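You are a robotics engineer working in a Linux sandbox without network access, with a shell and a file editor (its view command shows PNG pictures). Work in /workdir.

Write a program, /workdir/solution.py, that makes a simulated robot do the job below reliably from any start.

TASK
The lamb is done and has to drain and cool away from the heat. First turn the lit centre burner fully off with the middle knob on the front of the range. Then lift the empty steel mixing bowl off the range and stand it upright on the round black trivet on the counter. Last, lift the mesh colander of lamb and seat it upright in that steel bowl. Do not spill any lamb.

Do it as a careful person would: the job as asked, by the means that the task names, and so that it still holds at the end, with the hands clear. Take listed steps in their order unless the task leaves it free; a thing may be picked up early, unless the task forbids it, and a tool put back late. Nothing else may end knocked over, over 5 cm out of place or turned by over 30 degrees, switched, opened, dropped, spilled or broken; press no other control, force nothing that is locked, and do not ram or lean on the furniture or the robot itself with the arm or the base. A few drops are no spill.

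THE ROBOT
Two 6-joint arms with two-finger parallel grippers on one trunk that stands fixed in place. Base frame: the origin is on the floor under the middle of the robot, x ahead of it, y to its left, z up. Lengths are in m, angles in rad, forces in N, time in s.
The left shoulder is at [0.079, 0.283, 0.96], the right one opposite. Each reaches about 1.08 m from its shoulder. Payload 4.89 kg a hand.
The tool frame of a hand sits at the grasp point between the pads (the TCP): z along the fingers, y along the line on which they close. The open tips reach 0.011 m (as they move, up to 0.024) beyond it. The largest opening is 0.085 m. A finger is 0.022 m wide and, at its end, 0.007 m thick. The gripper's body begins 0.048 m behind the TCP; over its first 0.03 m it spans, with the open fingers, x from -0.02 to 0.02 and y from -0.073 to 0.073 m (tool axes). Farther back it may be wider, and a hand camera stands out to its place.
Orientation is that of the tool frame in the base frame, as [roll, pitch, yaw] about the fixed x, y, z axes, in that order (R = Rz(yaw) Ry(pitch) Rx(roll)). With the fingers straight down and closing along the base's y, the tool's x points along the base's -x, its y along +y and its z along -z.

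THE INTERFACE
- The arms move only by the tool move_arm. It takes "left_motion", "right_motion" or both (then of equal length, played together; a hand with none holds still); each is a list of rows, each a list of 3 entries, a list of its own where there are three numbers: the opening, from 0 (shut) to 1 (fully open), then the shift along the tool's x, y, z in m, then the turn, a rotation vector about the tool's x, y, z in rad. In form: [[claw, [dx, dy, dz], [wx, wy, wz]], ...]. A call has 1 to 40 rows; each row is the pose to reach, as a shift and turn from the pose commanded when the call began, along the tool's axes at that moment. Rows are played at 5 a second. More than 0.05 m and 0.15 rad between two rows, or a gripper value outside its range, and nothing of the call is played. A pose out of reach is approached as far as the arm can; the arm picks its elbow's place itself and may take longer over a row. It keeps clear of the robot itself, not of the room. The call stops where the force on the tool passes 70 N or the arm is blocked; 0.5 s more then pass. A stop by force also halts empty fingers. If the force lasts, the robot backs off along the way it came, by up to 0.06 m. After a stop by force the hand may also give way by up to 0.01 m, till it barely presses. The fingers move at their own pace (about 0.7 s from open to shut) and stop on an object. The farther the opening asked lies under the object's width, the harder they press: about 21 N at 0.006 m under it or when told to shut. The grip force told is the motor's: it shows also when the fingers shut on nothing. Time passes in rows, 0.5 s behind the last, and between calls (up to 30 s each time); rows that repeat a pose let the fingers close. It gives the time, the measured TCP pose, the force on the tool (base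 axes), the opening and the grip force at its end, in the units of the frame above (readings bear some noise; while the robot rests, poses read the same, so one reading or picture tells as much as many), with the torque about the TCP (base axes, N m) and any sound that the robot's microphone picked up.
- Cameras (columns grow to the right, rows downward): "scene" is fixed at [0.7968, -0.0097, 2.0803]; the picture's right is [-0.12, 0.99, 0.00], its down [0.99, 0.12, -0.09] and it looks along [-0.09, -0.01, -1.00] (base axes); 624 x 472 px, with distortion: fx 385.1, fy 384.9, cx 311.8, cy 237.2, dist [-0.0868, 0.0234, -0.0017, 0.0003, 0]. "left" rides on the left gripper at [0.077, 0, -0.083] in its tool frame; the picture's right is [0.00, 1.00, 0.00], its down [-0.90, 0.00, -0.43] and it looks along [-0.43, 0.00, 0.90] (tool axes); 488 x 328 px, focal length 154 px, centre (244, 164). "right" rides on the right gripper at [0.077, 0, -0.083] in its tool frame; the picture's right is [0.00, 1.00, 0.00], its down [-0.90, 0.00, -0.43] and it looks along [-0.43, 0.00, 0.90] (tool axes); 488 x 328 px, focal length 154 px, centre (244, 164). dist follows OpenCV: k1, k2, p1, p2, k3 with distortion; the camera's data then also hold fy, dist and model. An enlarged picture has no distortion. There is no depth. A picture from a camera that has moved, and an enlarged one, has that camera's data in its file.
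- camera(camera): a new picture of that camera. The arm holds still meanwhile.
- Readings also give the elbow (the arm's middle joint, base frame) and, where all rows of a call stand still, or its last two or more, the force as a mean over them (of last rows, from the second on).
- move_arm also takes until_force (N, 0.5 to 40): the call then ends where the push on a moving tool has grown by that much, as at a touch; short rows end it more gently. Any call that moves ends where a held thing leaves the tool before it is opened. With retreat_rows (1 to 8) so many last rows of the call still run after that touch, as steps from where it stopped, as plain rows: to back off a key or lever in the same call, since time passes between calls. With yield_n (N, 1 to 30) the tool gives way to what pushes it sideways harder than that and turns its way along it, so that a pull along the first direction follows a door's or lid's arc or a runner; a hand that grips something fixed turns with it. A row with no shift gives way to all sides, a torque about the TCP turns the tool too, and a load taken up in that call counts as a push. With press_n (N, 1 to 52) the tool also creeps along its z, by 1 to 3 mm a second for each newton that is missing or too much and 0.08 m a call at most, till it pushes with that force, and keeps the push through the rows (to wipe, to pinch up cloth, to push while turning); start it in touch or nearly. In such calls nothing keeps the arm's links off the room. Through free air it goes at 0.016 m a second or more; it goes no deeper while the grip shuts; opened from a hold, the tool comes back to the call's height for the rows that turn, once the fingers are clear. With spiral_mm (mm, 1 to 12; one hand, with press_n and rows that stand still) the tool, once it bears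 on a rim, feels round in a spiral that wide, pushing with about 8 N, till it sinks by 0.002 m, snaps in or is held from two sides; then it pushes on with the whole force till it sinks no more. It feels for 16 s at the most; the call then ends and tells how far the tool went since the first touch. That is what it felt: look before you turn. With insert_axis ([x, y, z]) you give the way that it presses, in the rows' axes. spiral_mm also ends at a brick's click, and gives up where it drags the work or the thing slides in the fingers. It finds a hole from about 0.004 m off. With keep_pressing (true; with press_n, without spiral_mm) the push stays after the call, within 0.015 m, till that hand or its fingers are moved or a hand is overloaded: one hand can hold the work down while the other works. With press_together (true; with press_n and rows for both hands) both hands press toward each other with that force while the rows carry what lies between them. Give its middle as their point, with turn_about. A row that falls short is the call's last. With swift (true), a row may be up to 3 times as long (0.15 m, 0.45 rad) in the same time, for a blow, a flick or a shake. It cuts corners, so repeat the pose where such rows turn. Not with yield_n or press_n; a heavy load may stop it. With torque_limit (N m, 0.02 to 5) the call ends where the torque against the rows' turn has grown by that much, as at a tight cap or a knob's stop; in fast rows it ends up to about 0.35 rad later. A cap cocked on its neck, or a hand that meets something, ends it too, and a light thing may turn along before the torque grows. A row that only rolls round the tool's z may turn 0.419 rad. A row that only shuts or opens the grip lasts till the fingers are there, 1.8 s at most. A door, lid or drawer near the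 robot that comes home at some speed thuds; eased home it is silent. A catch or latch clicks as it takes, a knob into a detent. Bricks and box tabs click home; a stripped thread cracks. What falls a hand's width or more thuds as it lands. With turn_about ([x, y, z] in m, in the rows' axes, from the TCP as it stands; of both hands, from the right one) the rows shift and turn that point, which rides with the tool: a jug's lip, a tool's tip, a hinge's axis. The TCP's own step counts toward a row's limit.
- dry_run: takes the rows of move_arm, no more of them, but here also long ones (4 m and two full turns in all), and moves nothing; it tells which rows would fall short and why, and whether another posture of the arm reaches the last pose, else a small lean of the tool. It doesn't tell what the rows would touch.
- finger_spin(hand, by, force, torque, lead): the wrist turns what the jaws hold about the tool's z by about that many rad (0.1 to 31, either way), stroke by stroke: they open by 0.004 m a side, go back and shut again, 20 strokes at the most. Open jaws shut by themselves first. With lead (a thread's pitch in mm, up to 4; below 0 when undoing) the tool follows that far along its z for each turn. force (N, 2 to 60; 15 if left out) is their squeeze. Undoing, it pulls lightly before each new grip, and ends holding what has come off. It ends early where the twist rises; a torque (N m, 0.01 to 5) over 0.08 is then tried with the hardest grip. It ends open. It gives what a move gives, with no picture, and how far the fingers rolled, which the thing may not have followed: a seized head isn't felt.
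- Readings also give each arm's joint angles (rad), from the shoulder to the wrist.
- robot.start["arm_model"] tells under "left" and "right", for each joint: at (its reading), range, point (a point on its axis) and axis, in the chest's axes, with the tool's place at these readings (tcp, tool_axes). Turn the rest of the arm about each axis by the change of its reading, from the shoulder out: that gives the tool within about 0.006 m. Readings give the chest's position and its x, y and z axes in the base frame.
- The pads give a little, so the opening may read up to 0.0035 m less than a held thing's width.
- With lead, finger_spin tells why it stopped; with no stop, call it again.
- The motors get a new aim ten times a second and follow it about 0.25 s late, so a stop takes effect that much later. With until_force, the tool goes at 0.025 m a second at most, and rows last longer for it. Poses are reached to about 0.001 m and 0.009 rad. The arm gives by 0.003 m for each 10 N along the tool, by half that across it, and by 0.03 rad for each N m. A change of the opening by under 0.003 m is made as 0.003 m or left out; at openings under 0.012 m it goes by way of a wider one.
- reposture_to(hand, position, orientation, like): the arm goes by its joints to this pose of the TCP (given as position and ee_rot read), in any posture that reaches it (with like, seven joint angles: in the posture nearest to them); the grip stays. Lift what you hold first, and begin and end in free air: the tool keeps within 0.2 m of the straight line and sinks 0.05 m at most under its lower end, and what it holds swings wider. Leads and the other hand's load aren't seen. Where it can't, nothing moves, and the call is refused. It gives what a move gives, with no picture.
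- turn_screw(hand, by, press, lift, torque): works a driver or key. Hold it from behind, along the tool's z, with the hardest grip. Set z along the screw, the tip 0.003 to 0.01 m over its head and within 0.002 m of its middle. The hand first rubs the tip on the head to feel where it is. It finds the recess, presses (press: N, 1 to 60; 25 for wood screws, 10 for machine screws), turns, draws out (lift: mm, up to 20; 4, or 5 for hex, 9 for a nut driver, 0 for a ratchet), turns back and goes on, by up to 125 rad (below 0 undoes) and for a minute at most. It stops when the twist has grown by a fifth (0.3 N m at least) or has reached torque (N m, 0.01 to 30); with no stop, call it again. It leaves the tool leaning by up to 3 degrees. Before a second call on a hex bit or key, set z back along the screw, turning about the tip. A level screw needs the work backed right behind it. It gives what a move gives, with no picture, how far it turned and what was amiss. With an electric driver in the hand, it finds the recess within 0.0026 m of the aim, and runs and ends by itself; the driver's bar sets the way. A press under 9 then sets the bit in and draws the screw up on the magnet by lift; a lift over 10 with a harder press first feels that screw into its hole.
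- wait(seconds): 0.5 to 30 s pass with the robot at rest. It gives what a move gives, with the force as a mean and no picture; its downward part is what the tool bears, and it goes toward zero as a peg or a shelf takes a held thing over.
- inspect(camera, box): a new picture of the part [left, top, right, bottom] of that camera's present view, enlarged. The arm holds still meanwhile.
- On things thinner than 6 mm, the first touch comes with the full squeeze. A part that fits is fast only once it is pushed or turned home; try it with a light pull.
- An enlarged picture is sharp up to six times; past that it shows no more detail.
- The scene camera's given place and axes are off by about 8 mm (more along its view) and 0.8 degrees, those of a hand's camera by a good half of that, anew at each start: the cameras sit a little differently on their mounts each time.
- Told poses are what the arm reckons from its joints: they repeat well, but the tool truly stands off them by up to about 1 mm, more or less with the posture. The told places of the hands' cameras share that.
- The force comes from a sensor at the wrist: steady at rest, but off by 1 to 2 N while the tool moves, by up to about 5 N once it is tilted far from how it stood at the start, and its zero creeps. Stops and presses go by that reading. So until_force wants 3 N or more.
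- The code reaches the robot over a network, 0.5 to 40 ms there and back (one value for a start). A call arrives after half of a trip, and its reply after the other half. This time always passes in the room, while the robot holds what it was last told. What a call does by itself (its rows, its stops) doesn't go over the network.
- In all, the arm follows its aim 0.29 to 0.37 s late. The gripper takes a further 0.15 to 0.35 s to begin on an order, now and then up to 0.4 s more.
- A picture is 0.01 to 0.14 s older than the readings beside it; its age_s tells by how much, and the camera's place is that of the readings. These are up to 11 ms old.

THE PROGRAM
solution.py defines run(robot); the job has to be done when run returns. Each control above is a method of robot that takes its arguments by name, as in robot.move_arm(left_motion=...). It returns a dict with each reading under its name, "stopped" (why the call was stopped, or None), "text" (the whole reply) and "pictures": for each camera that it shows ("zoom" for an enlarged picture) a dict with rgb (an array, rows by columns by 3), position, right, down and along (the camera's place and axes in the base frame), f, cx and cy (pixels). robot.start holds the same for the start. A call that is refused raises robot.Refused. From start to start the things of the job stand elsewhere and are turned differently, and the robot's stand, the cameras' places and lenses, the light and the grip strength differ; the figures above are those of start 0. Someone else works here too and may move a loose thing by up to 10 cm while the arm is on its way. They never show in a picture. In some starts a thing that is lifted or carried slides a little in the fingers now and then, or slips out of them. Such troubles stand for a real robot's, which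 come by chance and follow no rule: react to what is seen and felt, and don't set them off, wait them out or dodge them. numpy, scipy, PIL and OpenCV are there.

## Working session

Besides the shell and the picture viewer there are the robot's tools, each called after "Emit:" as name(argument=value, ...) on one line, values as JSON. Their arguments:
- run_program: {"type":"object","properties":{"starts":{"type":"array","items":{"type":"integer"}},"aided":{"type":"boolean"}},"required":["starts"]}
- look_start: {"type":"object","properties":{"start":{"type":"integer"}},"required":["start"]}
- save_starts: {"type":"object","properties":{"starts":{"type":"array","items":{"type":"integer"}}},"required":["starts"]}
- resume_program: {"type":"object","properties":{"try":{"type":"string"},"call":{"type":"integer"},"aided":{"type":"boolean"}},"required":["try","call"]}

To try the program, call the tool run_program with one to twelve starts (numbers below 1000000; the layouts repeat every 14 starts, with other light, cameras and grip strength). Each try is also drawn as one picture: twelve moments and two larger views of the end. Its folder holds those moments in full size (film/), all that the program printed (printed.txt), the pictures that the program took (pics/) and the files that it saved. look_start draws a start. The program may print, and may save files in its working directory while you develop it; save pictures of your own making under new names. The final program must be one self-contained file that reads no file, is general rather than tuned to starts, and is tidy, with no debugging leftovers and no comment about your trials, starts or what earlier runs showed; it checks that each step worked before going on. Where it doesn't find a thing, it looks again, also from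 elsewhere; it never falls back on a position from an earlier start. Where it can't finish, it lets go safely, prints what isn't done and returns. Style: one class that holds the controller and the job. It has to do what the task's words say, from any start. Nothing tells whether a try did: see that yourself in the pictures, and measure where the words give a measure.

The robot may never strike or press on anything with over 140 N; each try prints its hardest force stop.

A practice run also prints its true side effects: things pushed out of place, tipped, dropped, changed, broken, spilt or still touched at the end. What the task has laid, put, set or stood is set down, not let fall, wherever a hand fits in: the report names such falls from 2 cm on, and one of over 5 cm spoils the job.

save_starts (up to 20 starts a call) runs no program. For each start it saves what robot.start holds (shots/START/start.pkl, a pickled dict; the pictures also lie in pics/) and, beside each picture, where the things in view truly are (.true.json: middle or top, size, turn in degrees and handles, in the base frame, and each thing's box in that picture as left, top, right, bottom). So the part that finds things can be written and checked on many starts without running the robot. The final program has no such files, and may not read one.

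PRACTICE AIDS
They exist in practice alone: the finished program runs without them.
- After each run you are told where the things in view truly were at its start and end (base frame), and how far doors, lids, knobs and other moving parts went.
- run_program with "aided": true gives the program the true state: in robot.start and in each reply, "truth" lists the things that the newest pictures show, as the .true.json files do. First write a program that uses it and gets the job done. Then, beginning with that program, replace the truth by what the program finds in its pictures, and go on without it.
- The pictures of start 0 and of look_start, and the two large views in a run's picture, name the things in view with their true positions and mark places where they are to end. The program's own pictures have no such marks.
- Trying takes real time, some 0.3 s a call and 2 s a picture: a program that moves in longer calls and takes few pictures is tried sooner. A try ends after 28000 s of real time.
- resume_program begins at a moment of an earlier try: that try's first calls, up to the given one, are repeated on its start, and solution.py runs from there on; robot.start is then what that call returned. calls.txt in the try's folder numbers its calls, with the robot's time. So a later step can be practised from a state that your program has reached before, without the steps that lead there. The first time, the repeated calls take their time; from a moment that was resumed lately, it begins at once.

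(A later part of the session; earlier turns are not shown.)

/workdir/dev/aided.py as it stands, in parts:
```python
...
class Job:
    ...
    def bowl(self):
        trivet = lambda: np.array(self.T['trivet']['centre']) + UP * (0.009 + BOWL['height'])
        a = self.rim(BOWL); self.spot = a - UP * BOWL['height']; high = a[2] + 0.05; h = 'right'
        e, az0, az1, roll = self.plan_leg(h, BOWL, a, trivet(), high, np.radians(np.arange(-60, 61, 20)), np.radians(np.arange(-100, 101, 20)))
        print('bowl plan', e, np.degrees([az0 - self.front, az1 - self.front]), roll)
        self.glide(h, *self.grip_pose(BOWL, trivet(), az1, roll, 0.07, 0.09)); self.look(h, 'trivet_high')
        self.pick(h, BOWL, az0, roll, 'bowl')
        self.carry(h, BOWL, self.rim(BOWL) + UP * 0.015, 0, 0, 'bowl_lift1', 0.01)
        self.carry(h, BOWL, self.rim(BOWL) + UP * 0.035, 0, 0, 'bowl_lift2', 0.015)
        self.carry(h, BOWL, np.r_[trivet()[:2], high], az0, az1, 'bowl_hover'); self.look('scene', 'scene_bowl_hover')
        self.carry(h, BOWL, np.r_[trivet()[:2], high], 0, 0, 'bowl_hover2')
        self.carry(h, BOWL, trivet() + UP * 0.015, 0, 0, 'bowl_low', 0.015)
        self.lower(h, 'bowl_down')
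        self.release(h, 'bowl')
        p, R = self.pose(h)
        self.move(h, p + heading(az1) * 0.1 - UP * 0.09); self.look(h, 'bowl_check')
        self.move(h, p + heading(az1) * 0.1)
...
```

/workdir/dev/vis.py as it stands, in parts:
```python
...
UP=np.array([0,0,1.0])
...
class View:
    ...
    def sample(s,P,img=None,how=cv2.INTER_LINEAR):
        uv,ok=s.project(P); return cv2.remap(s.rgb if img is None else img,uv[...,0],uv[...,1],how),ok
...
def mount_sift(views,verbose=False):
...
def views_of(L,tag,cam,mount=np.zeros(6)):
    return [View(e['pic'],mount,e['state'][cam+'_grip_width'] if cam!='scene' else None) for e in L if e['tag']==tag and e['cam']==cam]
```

```bash
cd /workdir && cat dev/vis.py && cat dev/lib.py && cat dev/show.py dev/mont.py && ls runs runs/011_start22 | head -80; nproc; free -g
```

```text
import pickle, numpy as np, cv2, time
from scipy.spatial.transform import Rotation
from scipy.optimize import least_squares
from PIL import Image
np.set_printoptions(precision=2, suppress=True, linewidth=170)
UP=np.array([0,0,1.0])
def unit(v):
    v=np.asarray(v,float); return v/np.linalg.norm(v,axis=-1,keepdims=True)
class View:
    def __init__(s,pic,mount=np.zeros(6),opening=None):
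        s.rgb=pic['rgb']; A=np.column_stack([pic['right'],pic['down'],pic['along']])
        A=Rotation.from_matrix(A).as_matrix()
        s.eye=np.array(pic['position'])+A@mount[:3]; s.axes=A@Rotation.from_rotvec(mount[3:]).as_matrix()
        s.f=np.array([pic['f'],pic.get('fy',pic['f'])]); s.c=np.array([pic['cx'],pic['cy']]); s.dist=pic.get('dist'); s.opening=opening
    def project(s,P):
        d=(P-s.eye)@s.axes; z=np.maximum(d[...,2],1e-3); x,y=d[...,0]/z,d[...,1]/z
        ok=(d[...,2]>0.02)&(x*x+y*y<4)
        if s.opening is not None:
            ok&= y<0.09+0.55*np.maximum(0,abs(x)-0.12-4.6*s.opening)
        if s.dist is not None:
            k1,k2,p1,p2,k3=s.dist; r=np.minimum(x*x+y*y,4); g=1+r*(k1+r*(k2+r*k3))
            x,y=x*g+2*p1*x*y+p2*(r+2*x*x),y*g+p1*(r+2*y*y)+2*p2*x*y
        uv=np.stack([x,y],-1)*s.f+s.c-HALF
        h,w=s.rgb.shape[:2]
        return uv.astype(np.float32), ok&(uv[...,0]>1)&(uv[...,0]<w-2)&(uv[...,1]>1)&(uv[...,1]<h-2)
    def rays(s,uv):
        xy=(uv+HALF-s.c)/s.f
        return unit(np.concatenate([xy,np.ones(xy.shape[:-1]+(1,))],-1))@s.axes.T
    def sample(s,P,img=None,how=cv2.INTER_LINEAR):
        uv,ok=s.project(P); return cv2.remap(s.rgb if img is None else img,uv[...,0],uv[...,1],how),ok
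HALF=0.5
def mount_sift(views,verbose=False):
    ref=views[0]; sift=cv2.SIFT_create(contrastThreshold=0.015); f=220.
    gx,gy=np.meshgrid(np.arange(-330,330)/f,np.arange(-300,200)/f)
    D=np.stack([gx,gy,np.ones_like(gx)],-1)@ref.axes.T; feats=[]
    for v in views:
        im,ok=v.sample(v.eye+D,cv2.cvtColor(v.rgb,cv2.COLOR_RGB2GRAY),cv2.INTER_CUBIC)
        k,d=sift.detectAndCompute(im,cv2.erode(ok.astype(np.uint8),np.ones((13,13))))
        xy=(np.array([q.pt for q in k])-0.25-[330,300])/f
        feats.append((unit(np.c_[xy,np.ones(len(xy))])@ref.axes.T,d))
    A=[];B=[];I=[];J=[]
    for i in range(len(views)):
        for j in range(i):
            base=views[i].eye-views[j].eye
            for m,n in cv2.BFMatcher().knnMatch(feats[i][1],feats[j][1],k=2):
                a,b=feats[i][0][m.queryIdx],feats[j][0][m.trainIdx]
                if m.distance<0.75*n.distance and a@b>0.95: A.append(a@views[i].axes);B.append(b@views[j].axes);I.append(i);J.append(j)
    A,B,I,J=map(np.array,(A,B,I,J)); ax=np.array([v.axes for v in views]); eye=np.array([v.eye for v in views])
    def res(m):
        Q=Rotation.from_rotvec(m[3:]).as_matrix(); e=eye+ax@m[:3]
        a=np.einsum('nij,nj->ni',ax[I],A@Q.T); b=np.einsum('nij,nj->ni',ax[J],B@Q.T); t=unit(e[I]-e[J])
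        n=np.cross(t,a+b); ln=np.linalg.norm(n,axis=1)
        return np.einsum('ni,ni->n',n,a-b)/np.maximum(ln,0.3)
    m=np.zeros(6)
    for sc in (0.01,0.003,0.0012):
        m=least_squares(lambda m:np.r_[res(m)/sc,m/[.01,.01,.01,.02,.02,.02]],m,loss='cauchy',x_scale=0.005).x
    r=res(m)
    if verbose: print('   n',len(r),'inl',(abs(r)<0.003).mean().round(2),'med mrad %.2f -> %.2f'%(np.median(abs(res(np.zeros(6))))*1e3,np.median(abs(r))*1e3),'mount',m*1000)
    return m
def views_of(L,tag,cam,mount=np.zeros(6)):
    return [View(e['pic'],mount,e['state'][cam+'_grip_width'] if cam!='scene' else None) for e in L if e['tag']==tag and e['cam']==cam]
import numpy as np, cv2, pickle
from scipy.spatial.transform import Rotation as Rot
np.set_printoptions(precision=4, suppress=True, linewidth=160)
VERB=True
def unit(v):
    v=np.asarray(v,float); return v/np.linalg.norm(v)
def frame(z,x):
    z=unit(z); x=np.asarray(x,float); x=unit(x-z*(x@z)); return np.column_stack([x,np.cross(z,x),z])
class B:
    def __init__(s,robot):
        s.r=robot; s.last=robot.start; s.grip={'left':1.0,'right':1.0}
    def pose(s,h):
        return np.array(s.last[h+'_position']), Rot.from_euler('xyz',s.last[h+'_ee_rot']).as_matrix()
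    def show(s,h,tag=''):
        l=s.last
        VERB and print(tag,h,'t',l['time_s'],'p',l[h+'_position'],'rot',l[h+'_ee_rot'],'F',l[h+'_force'],'T',l[h+'_torque'],'w',l[h+'_grip_width'],l[h+'_grasp_force'],'q',l[h+'_joint angles'],'stop',l['stopped'])
    def rows(s,h,p,R,g=None,step=0.04,turn=0.12):
        p0,R0=s.pose(h)
        if g is None: g=s.grip[h]
        d=R0.T@(np.asarray(p)-p0); w=Rot.from_matrix(R0.T@R).as_rotvec()
        n=int(max(1,np.ceil(np.linalg.norm(d)/step),np.ceil(np.linalg.norm(w)/turn)))
        return [[g,(d*k/n).tolist(),(w*k/n).tolist()] for k in range(1,n+1)]
    def go(s,h,p,R=None,g=None,step=0.04,turn=0.12,**kw):
        if R is None: R=s.pose(h)[1]
        if g is not None: s.grip[h]=g
        while True:
            rows=s.rows(h,p,R,g,step,turn)
            s.last=s.r.move_arm(**{h+'_motion':rows[:40]},**kw)
            if len(rows)<=40 or s.last['stopped']: break
        s.show(h,'go')
        return s.last
    def hold(s,h,g,n=4,**kw):
        s.grip[h]=g
        s.last=s.r.move_arm(**{h+'_motion':[[g,[0,0,0],[0,0,0]]]*n},**kw); s.show(h,'hold'); return s.last
    def repo(s,h,p,R,flip):
        q=ik(h,p,R,flip)
        s.last=s.r.reposture_to(hand=h,position=list(map(float,p)),orientation=euler(R),like=q.tolist()); s.show(h,'repo'); s.note(); return s.last
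    def note(s):
        for l in s.last['text'].split('\n'):
            if not l.startswith(('left_','right_','chest','time_s')): print('   >',l)
    def truth(s,name,r=None):
        for t in (r or s.last)['truth']:
            if t['name']==name: return t
    def zoom(s,h,p,half):
        c=s.r.camera(camera=h)['pictures'][h]
        d=np.array(p)-c['position']; u=c['cx']+c['f']*(d@c['right'])/(d@c['along']); v=c['cy']+c['f']*(d@c['down'])/(d@c['along'])
        return s.r.inspect(camera=h,box=[int(max(0,u-half*1.488)),int(max(0,v-half)),int(min(488,u+half*1.488)),int(min(328,v+half))])
import pickle,sys,numpy as np,cv2
from PIL import Image
d=sys.argv[1]; tags=sys.argv[2].split(','); nc=int(sys.argv[3]) if len(sys.argv)>3 else 3
L=pickle.load(open(d+'/log.pkl','rb'))
ims=[]
for e in L:
    if e['tag'] in tags:
        im=cv2.resize(e['pic']['rgb'],(488,328)).copy(); cv2.putText(im,e['tag'],(3,12),0,0.45,(255,255,0)); ims.append(im)
while len(ims)%nc: ims.append(np.zeros_like(ims[0]))
Image.fromarray(np.vstack([np.hstack(ims[i:i+nc]) for i in range(0,len(ims),nc)])).save('dev/v.png')
import sys
from PIL import Image
out=sys.argv[1]; nc=int(sys.argv[2]); fs=sys.argv[3:]
ims=[Image.open(f).convert('RGB') for f in fs]
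w=max(i.width for i in ims); h=max(i.height for i in ims)
W=Image.new('RGB',(w*nc,h*((len(ims)+nc-1)//nc)))
for k,i in enumerate(ims): W.paste(i,(w*(k%nc),h*(k//nc)))
W.save(out)
runs:
002_start0
003_start0
004_start0
005_start0
006_start0
007_start0
008_start1
008_start10
008_start12
008_start2
008_start3
008_start4
008_start5
008_start7
009_start1000
009_start10009
009_start2001
009_start3002
009_start4003
009_start5004
009_start6005
009_start7006
009_start8007
009_start9008
010_start4003
010_start5004
011_start22
011_start25
011_start26
011_start31
011_start37

runs/011_start22:
calls.txt
dbg.txt
film
film.png
log.pkl
pics
printed.txt
solution.py
2
               total        used        free      shared  buff/cache   available
Mem:               3           0           2           0           1           3
Swap:              0           0           0
```

```bash
cd /workdir && python dev/mont.py dev/v.png 3 shots/{0,1,2,3,4,5}/pics/*scene.png && python dev/mont.py dev/v2.png 3 shots/{6,7,8,9,10,11,12,13}/pics/*scene.png; cat shots/0/pics/*scene.true.json | head -c 3500
```

```text
{"time_s": 0.0, "things": [{"name": "centre burner knob", "centre": [0.715, 0.2, 0.832], "handles": [[0.698, 0.2, 0.832]], "moves": "turns", "axis": [-1.0, 0.0, 0.0], "pivot": [0.732, 0.2, 0.832], "now": 90.0, "shut_open": [0.0, 165.0], "box": [372, 246, 389, 260]}, {"name": "steel mixing bowl", "centre": [0.891, -0.021, 0.99], "size": [0.288, 0.288, 0.089], "yaw": -90.0, "tilt": 0, "foot_top_z": [0.945, 1.035], "box": [251, 253, 358, 361]}, {"name": "trivet", "centre": [0.739, -0.41, 0.929], "size": [0.18, 0.18, 0.018], "yaw": -165.0, "tilt": 0, "foot_top_z": [0.92, 0.938], "box": [154, 206, 213, 266]}, {"name": "mesh colander", "centre": [0.881, 0.429, 1.009], "size": [0.325, 0.272, 0.127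], "yaw": -90.0, "tilt": 0, "foot_top_z": [0.945, 1.073], "handles": [[0.881, 0.588, 1.07], [0.881, 0.27, 1.07]], "box": [413, 272, 537, 378]}, {"name": "bowl", "top": [0.891, -0.021, 0.949], "size": [0.102, 0.102], "yaw": -90.0}, {"name": "front left burner knob", "centre": [0.715, 0.355, 0.832], "handles": [[0.698, 0.355, 0.832]], "moves": "turns", "axis": [-1.0, 0.0, 0.0], "pivot": [0.732, 0.355, 0.832], "now": 0.0, "shut_open": [0.0, 165.0], "box": [419, 252, 436, 265]}, {"name": "wooden spatula", "centre": [0.81, 0.144, 0.949], "size": [0.315, 0.066, 0.008], "yaw": 84.0, "tilt": 0, "foot_top_z": [0.945, 0.953], "box": [348, 275, 420, 305]}, {"name": "back left burner knob", "centre": [0.715, 0.44, 0.832], "handles": [[0.698, 0.44, 0.832]], "moves": "turns", "axis": [-1.0, 0.0, 0.0], "pivot": [0.732, 0.44, 0.832], "now": 0.0, "shut_open": [0.0, 165.0], "box": [445, 255, 462, 269]}, {"name": "oven light knob", "centre": [0.715, 0.525, 0.832], "handles": [[0.698, 0.525, 0.832]], "moves": "turns", "axis": [-1.0, 0.0, 0.0], "pivot": [0.732, 0.525, 0.832], "now": 0.0, "shut_open": [0.0, 90.0], "box": [470, 258, 487, 272]}]}
```

View /workdir/dev/v.png

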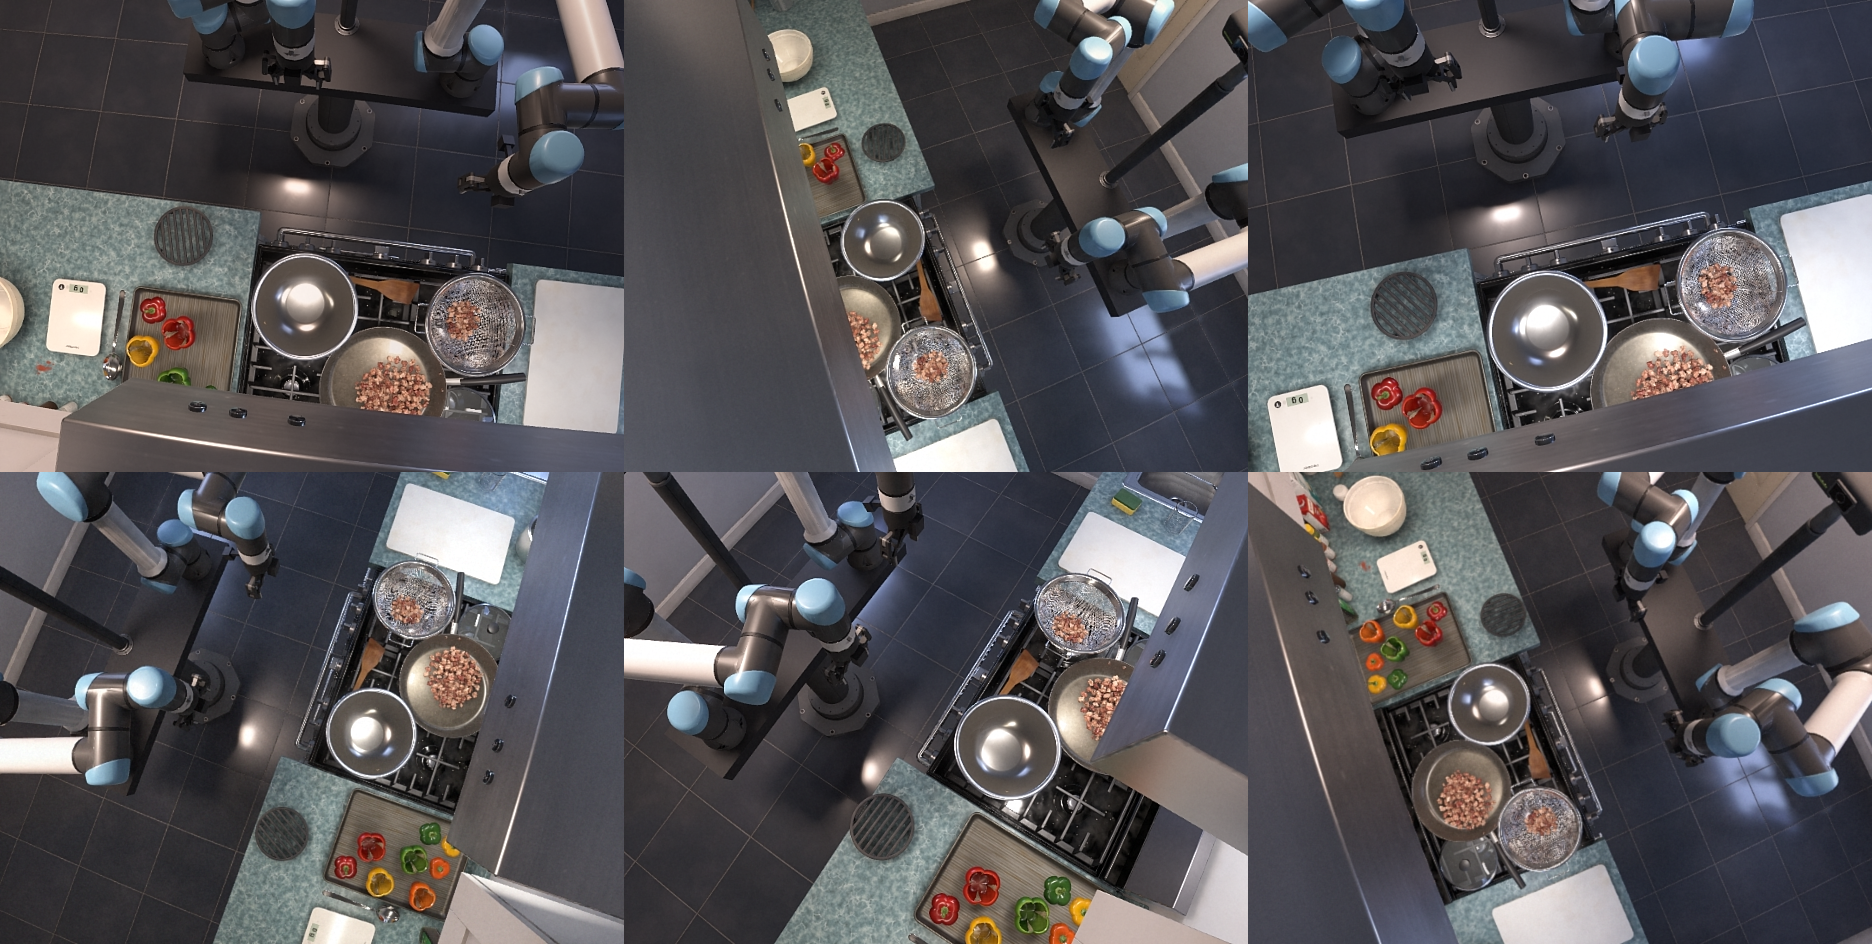

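View /workdir/dev/v2.png

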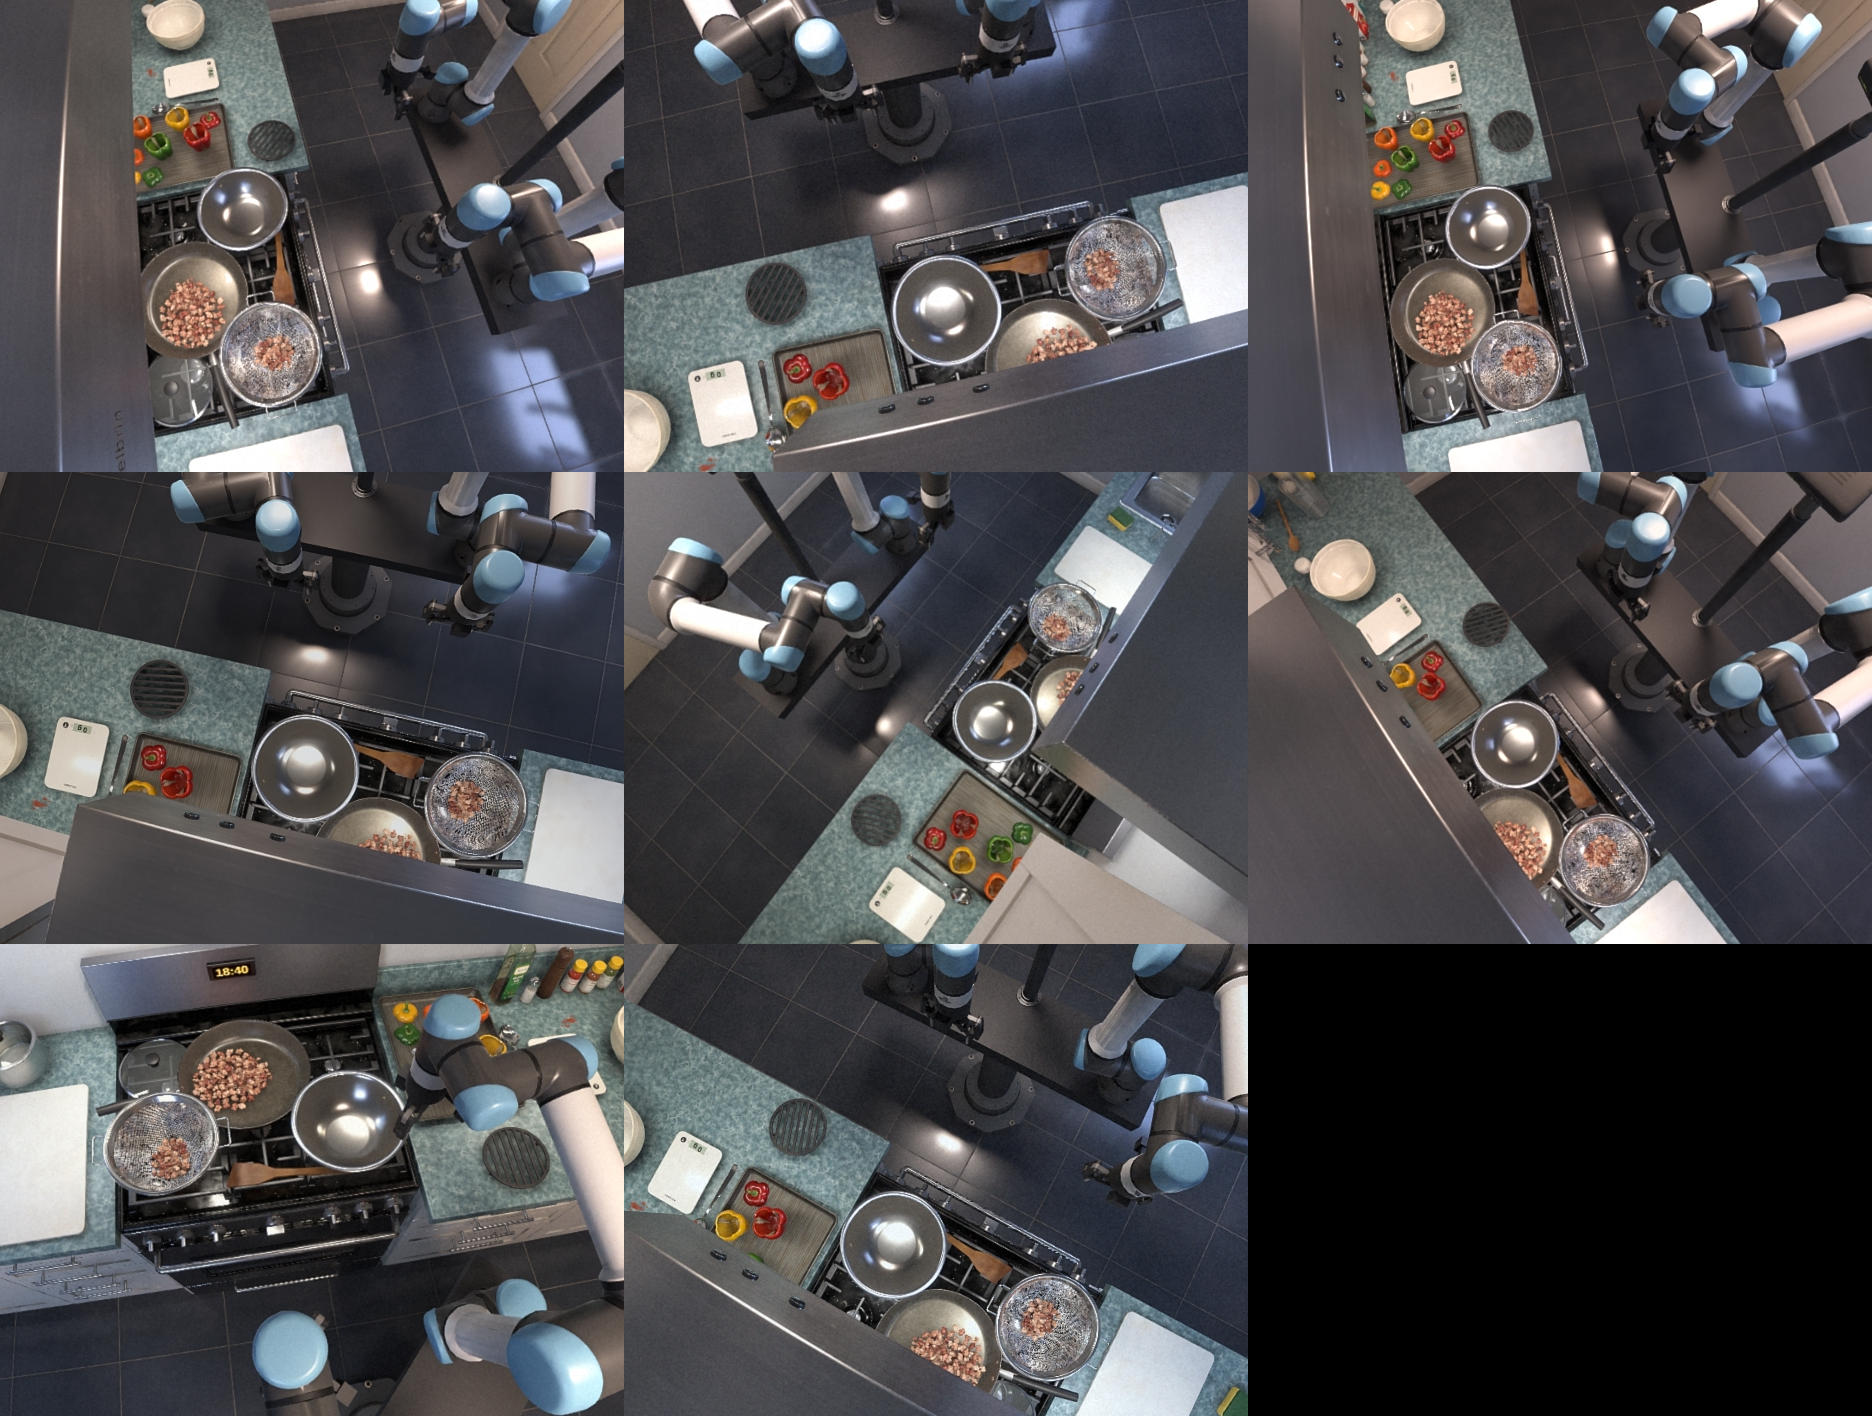

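```bash
cd /workdir && cat > dev/t1.py <<'EOF'
exec(open('dev/vis.py').read())
import sys
rows=[]
for run in ['011_start22','011_start25','011_start31','011_start37']:
    L=pickle.load(open('runs/%s/log.pkl'%run,'rb'))
    M={h:mount_sift(views_of(L,'dance',h),True) for h in ('left','right')}
    pickle.dump(M,open('runs/%s/mount.pkl'%run,'wb'))
    for tag,name,R,H in [('bowl_high','steel mixing bowl',.144,.089),('bowl_pre','steel mixing bowl',.144,.089),('col_high','mesh colander',.136,.127),('col_pre','mesh colander',.136,.127),('trivet_high','trivet',.09,.018)]:
        e=[e for e in L if e['tag']==tag][0]; c=np.array(e['truth'][name]['centre'])+UP*H/2
        v=View(e['pic'],M[e['cam']],e['state'][e['cam']+'_grip_width'])
        a,r=np.meshgrid(np.radians(np.arange(0,360,0.4)),np.arange(-0.03,0.02,0.0005)+R)
        im,ok=v.sample(c+np.stack([r*np.cos(a),r*np.sin(a),0*a],-1)); im[~ok]//=3
        im[60,::6]=(255,0,0); cv2.putText(im,run[4:]+tag,(3,12),0,.4,(255,255,0)); rows.append(im)
Image.fromarray(np.hstack([np.vstack(rows[:10]),np.vstack(rows[10:])])).save('dev/v.png')
EOF
python dev/t1.py
```

```text
   n 2028 inl 0.79 med mrad 8.00 -> 1.05 mount [-0.32 -2.58 -8.23 10.42  6.65 -1.75]
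   n 2079 inl 0.72 med mrad 6.28 -> 1.50 mount [ 4.71  0.13 -8.38  5.57  6.2  -0.07]
   n 1383 inl 0.7 med mrad 5.31 -> 1.60 mount [ 3.01 -7.92  0.22  0.81  0.12 -5.37]
   n 2003 inl 0.73 med mrad 3.75 -> 1.36 mount [-5.47  3.33  1.4  -5.05  7.24 -3.73]
   n 1624 inl 0.69 med mrad 5.90 -> 1.61 mount [ -0.84   4.87  -7.97   1.15  -2.94 -10.46]
   n 2216 inl 0.76 med mrad 6.57 -> 1.17 mount [-1.66 -5.75  6.98  6.24 -7.52 -6.2 ]
   n 1675 inl 0.75 med mrad 4.01 -> 1.19 mount [-1.13 -2.1   1.56 -3.66 -2.88 -6.36]
   n 2002 inl 0.74 med mrad 2.53 -> 1.27 mount [ 2.12 -0.69 -0.14 -1.27 -0.53  4.6 ]
```

View /workdir/dev/v.png

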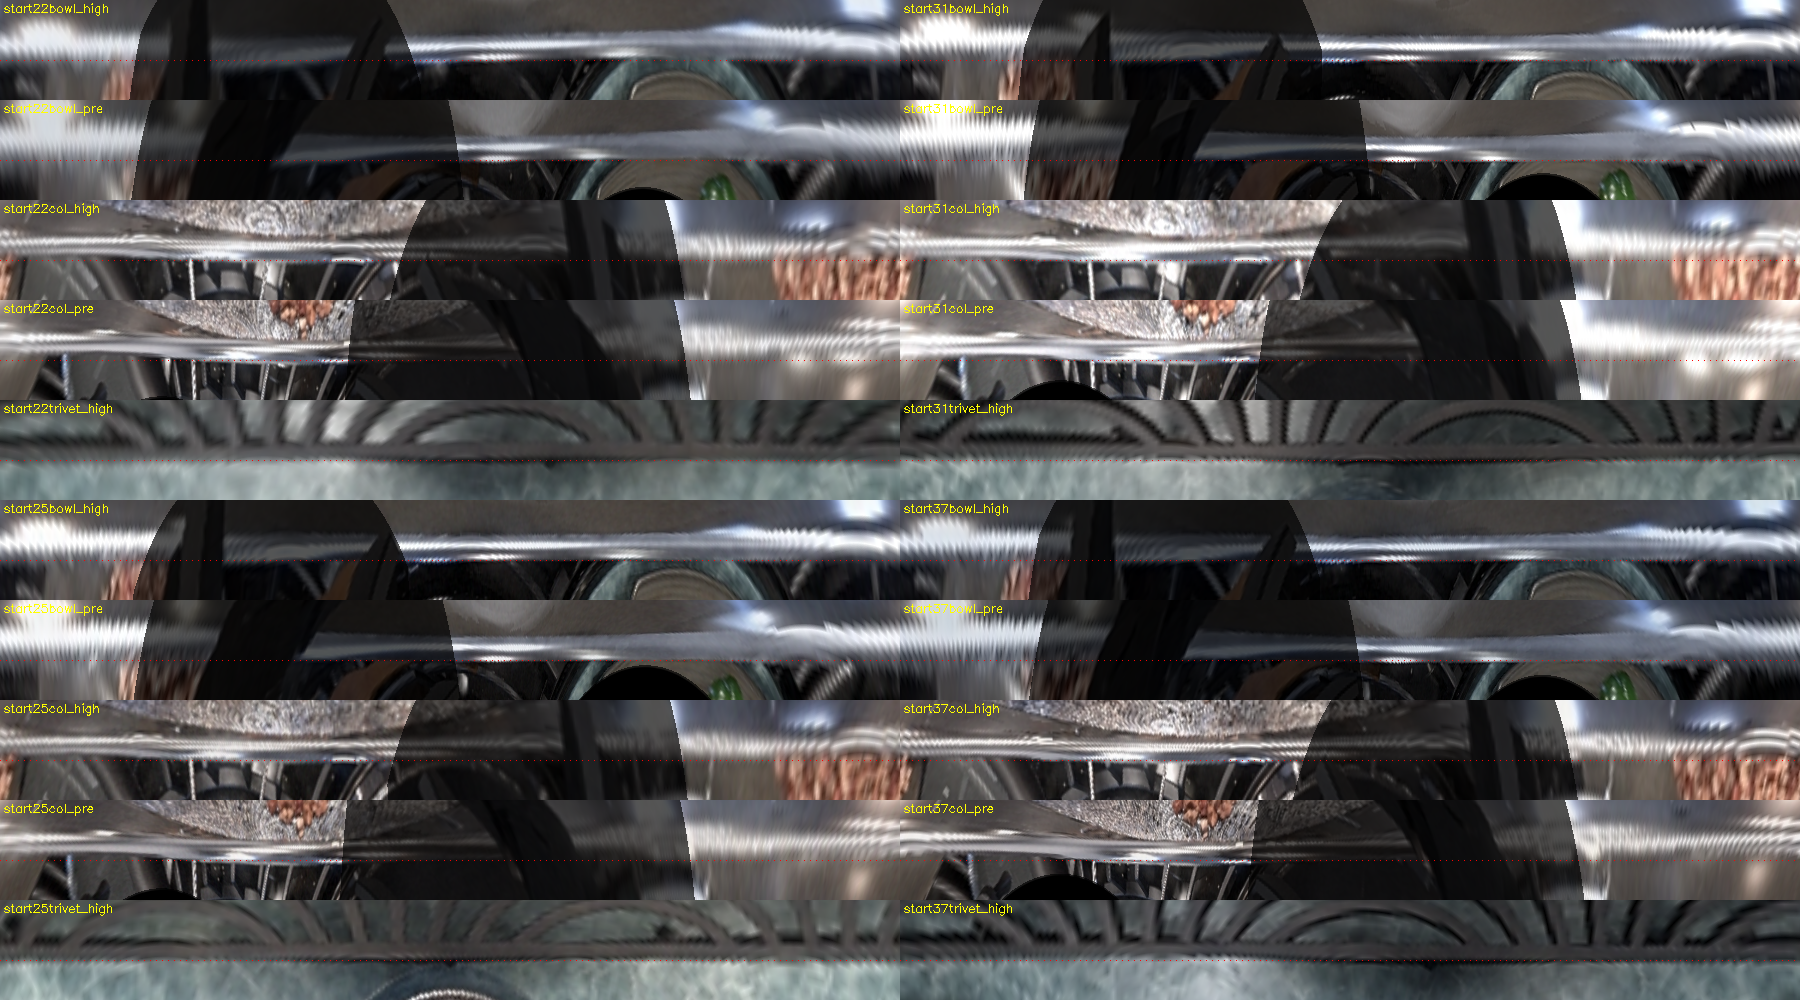

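```bash
cd /workdir && python dev/show.py runs/011_start25 row,rowzoom,knobwide,knob0,knob-,knob+,knobwide_off,knob_off 4
```

```text
(no output)
```

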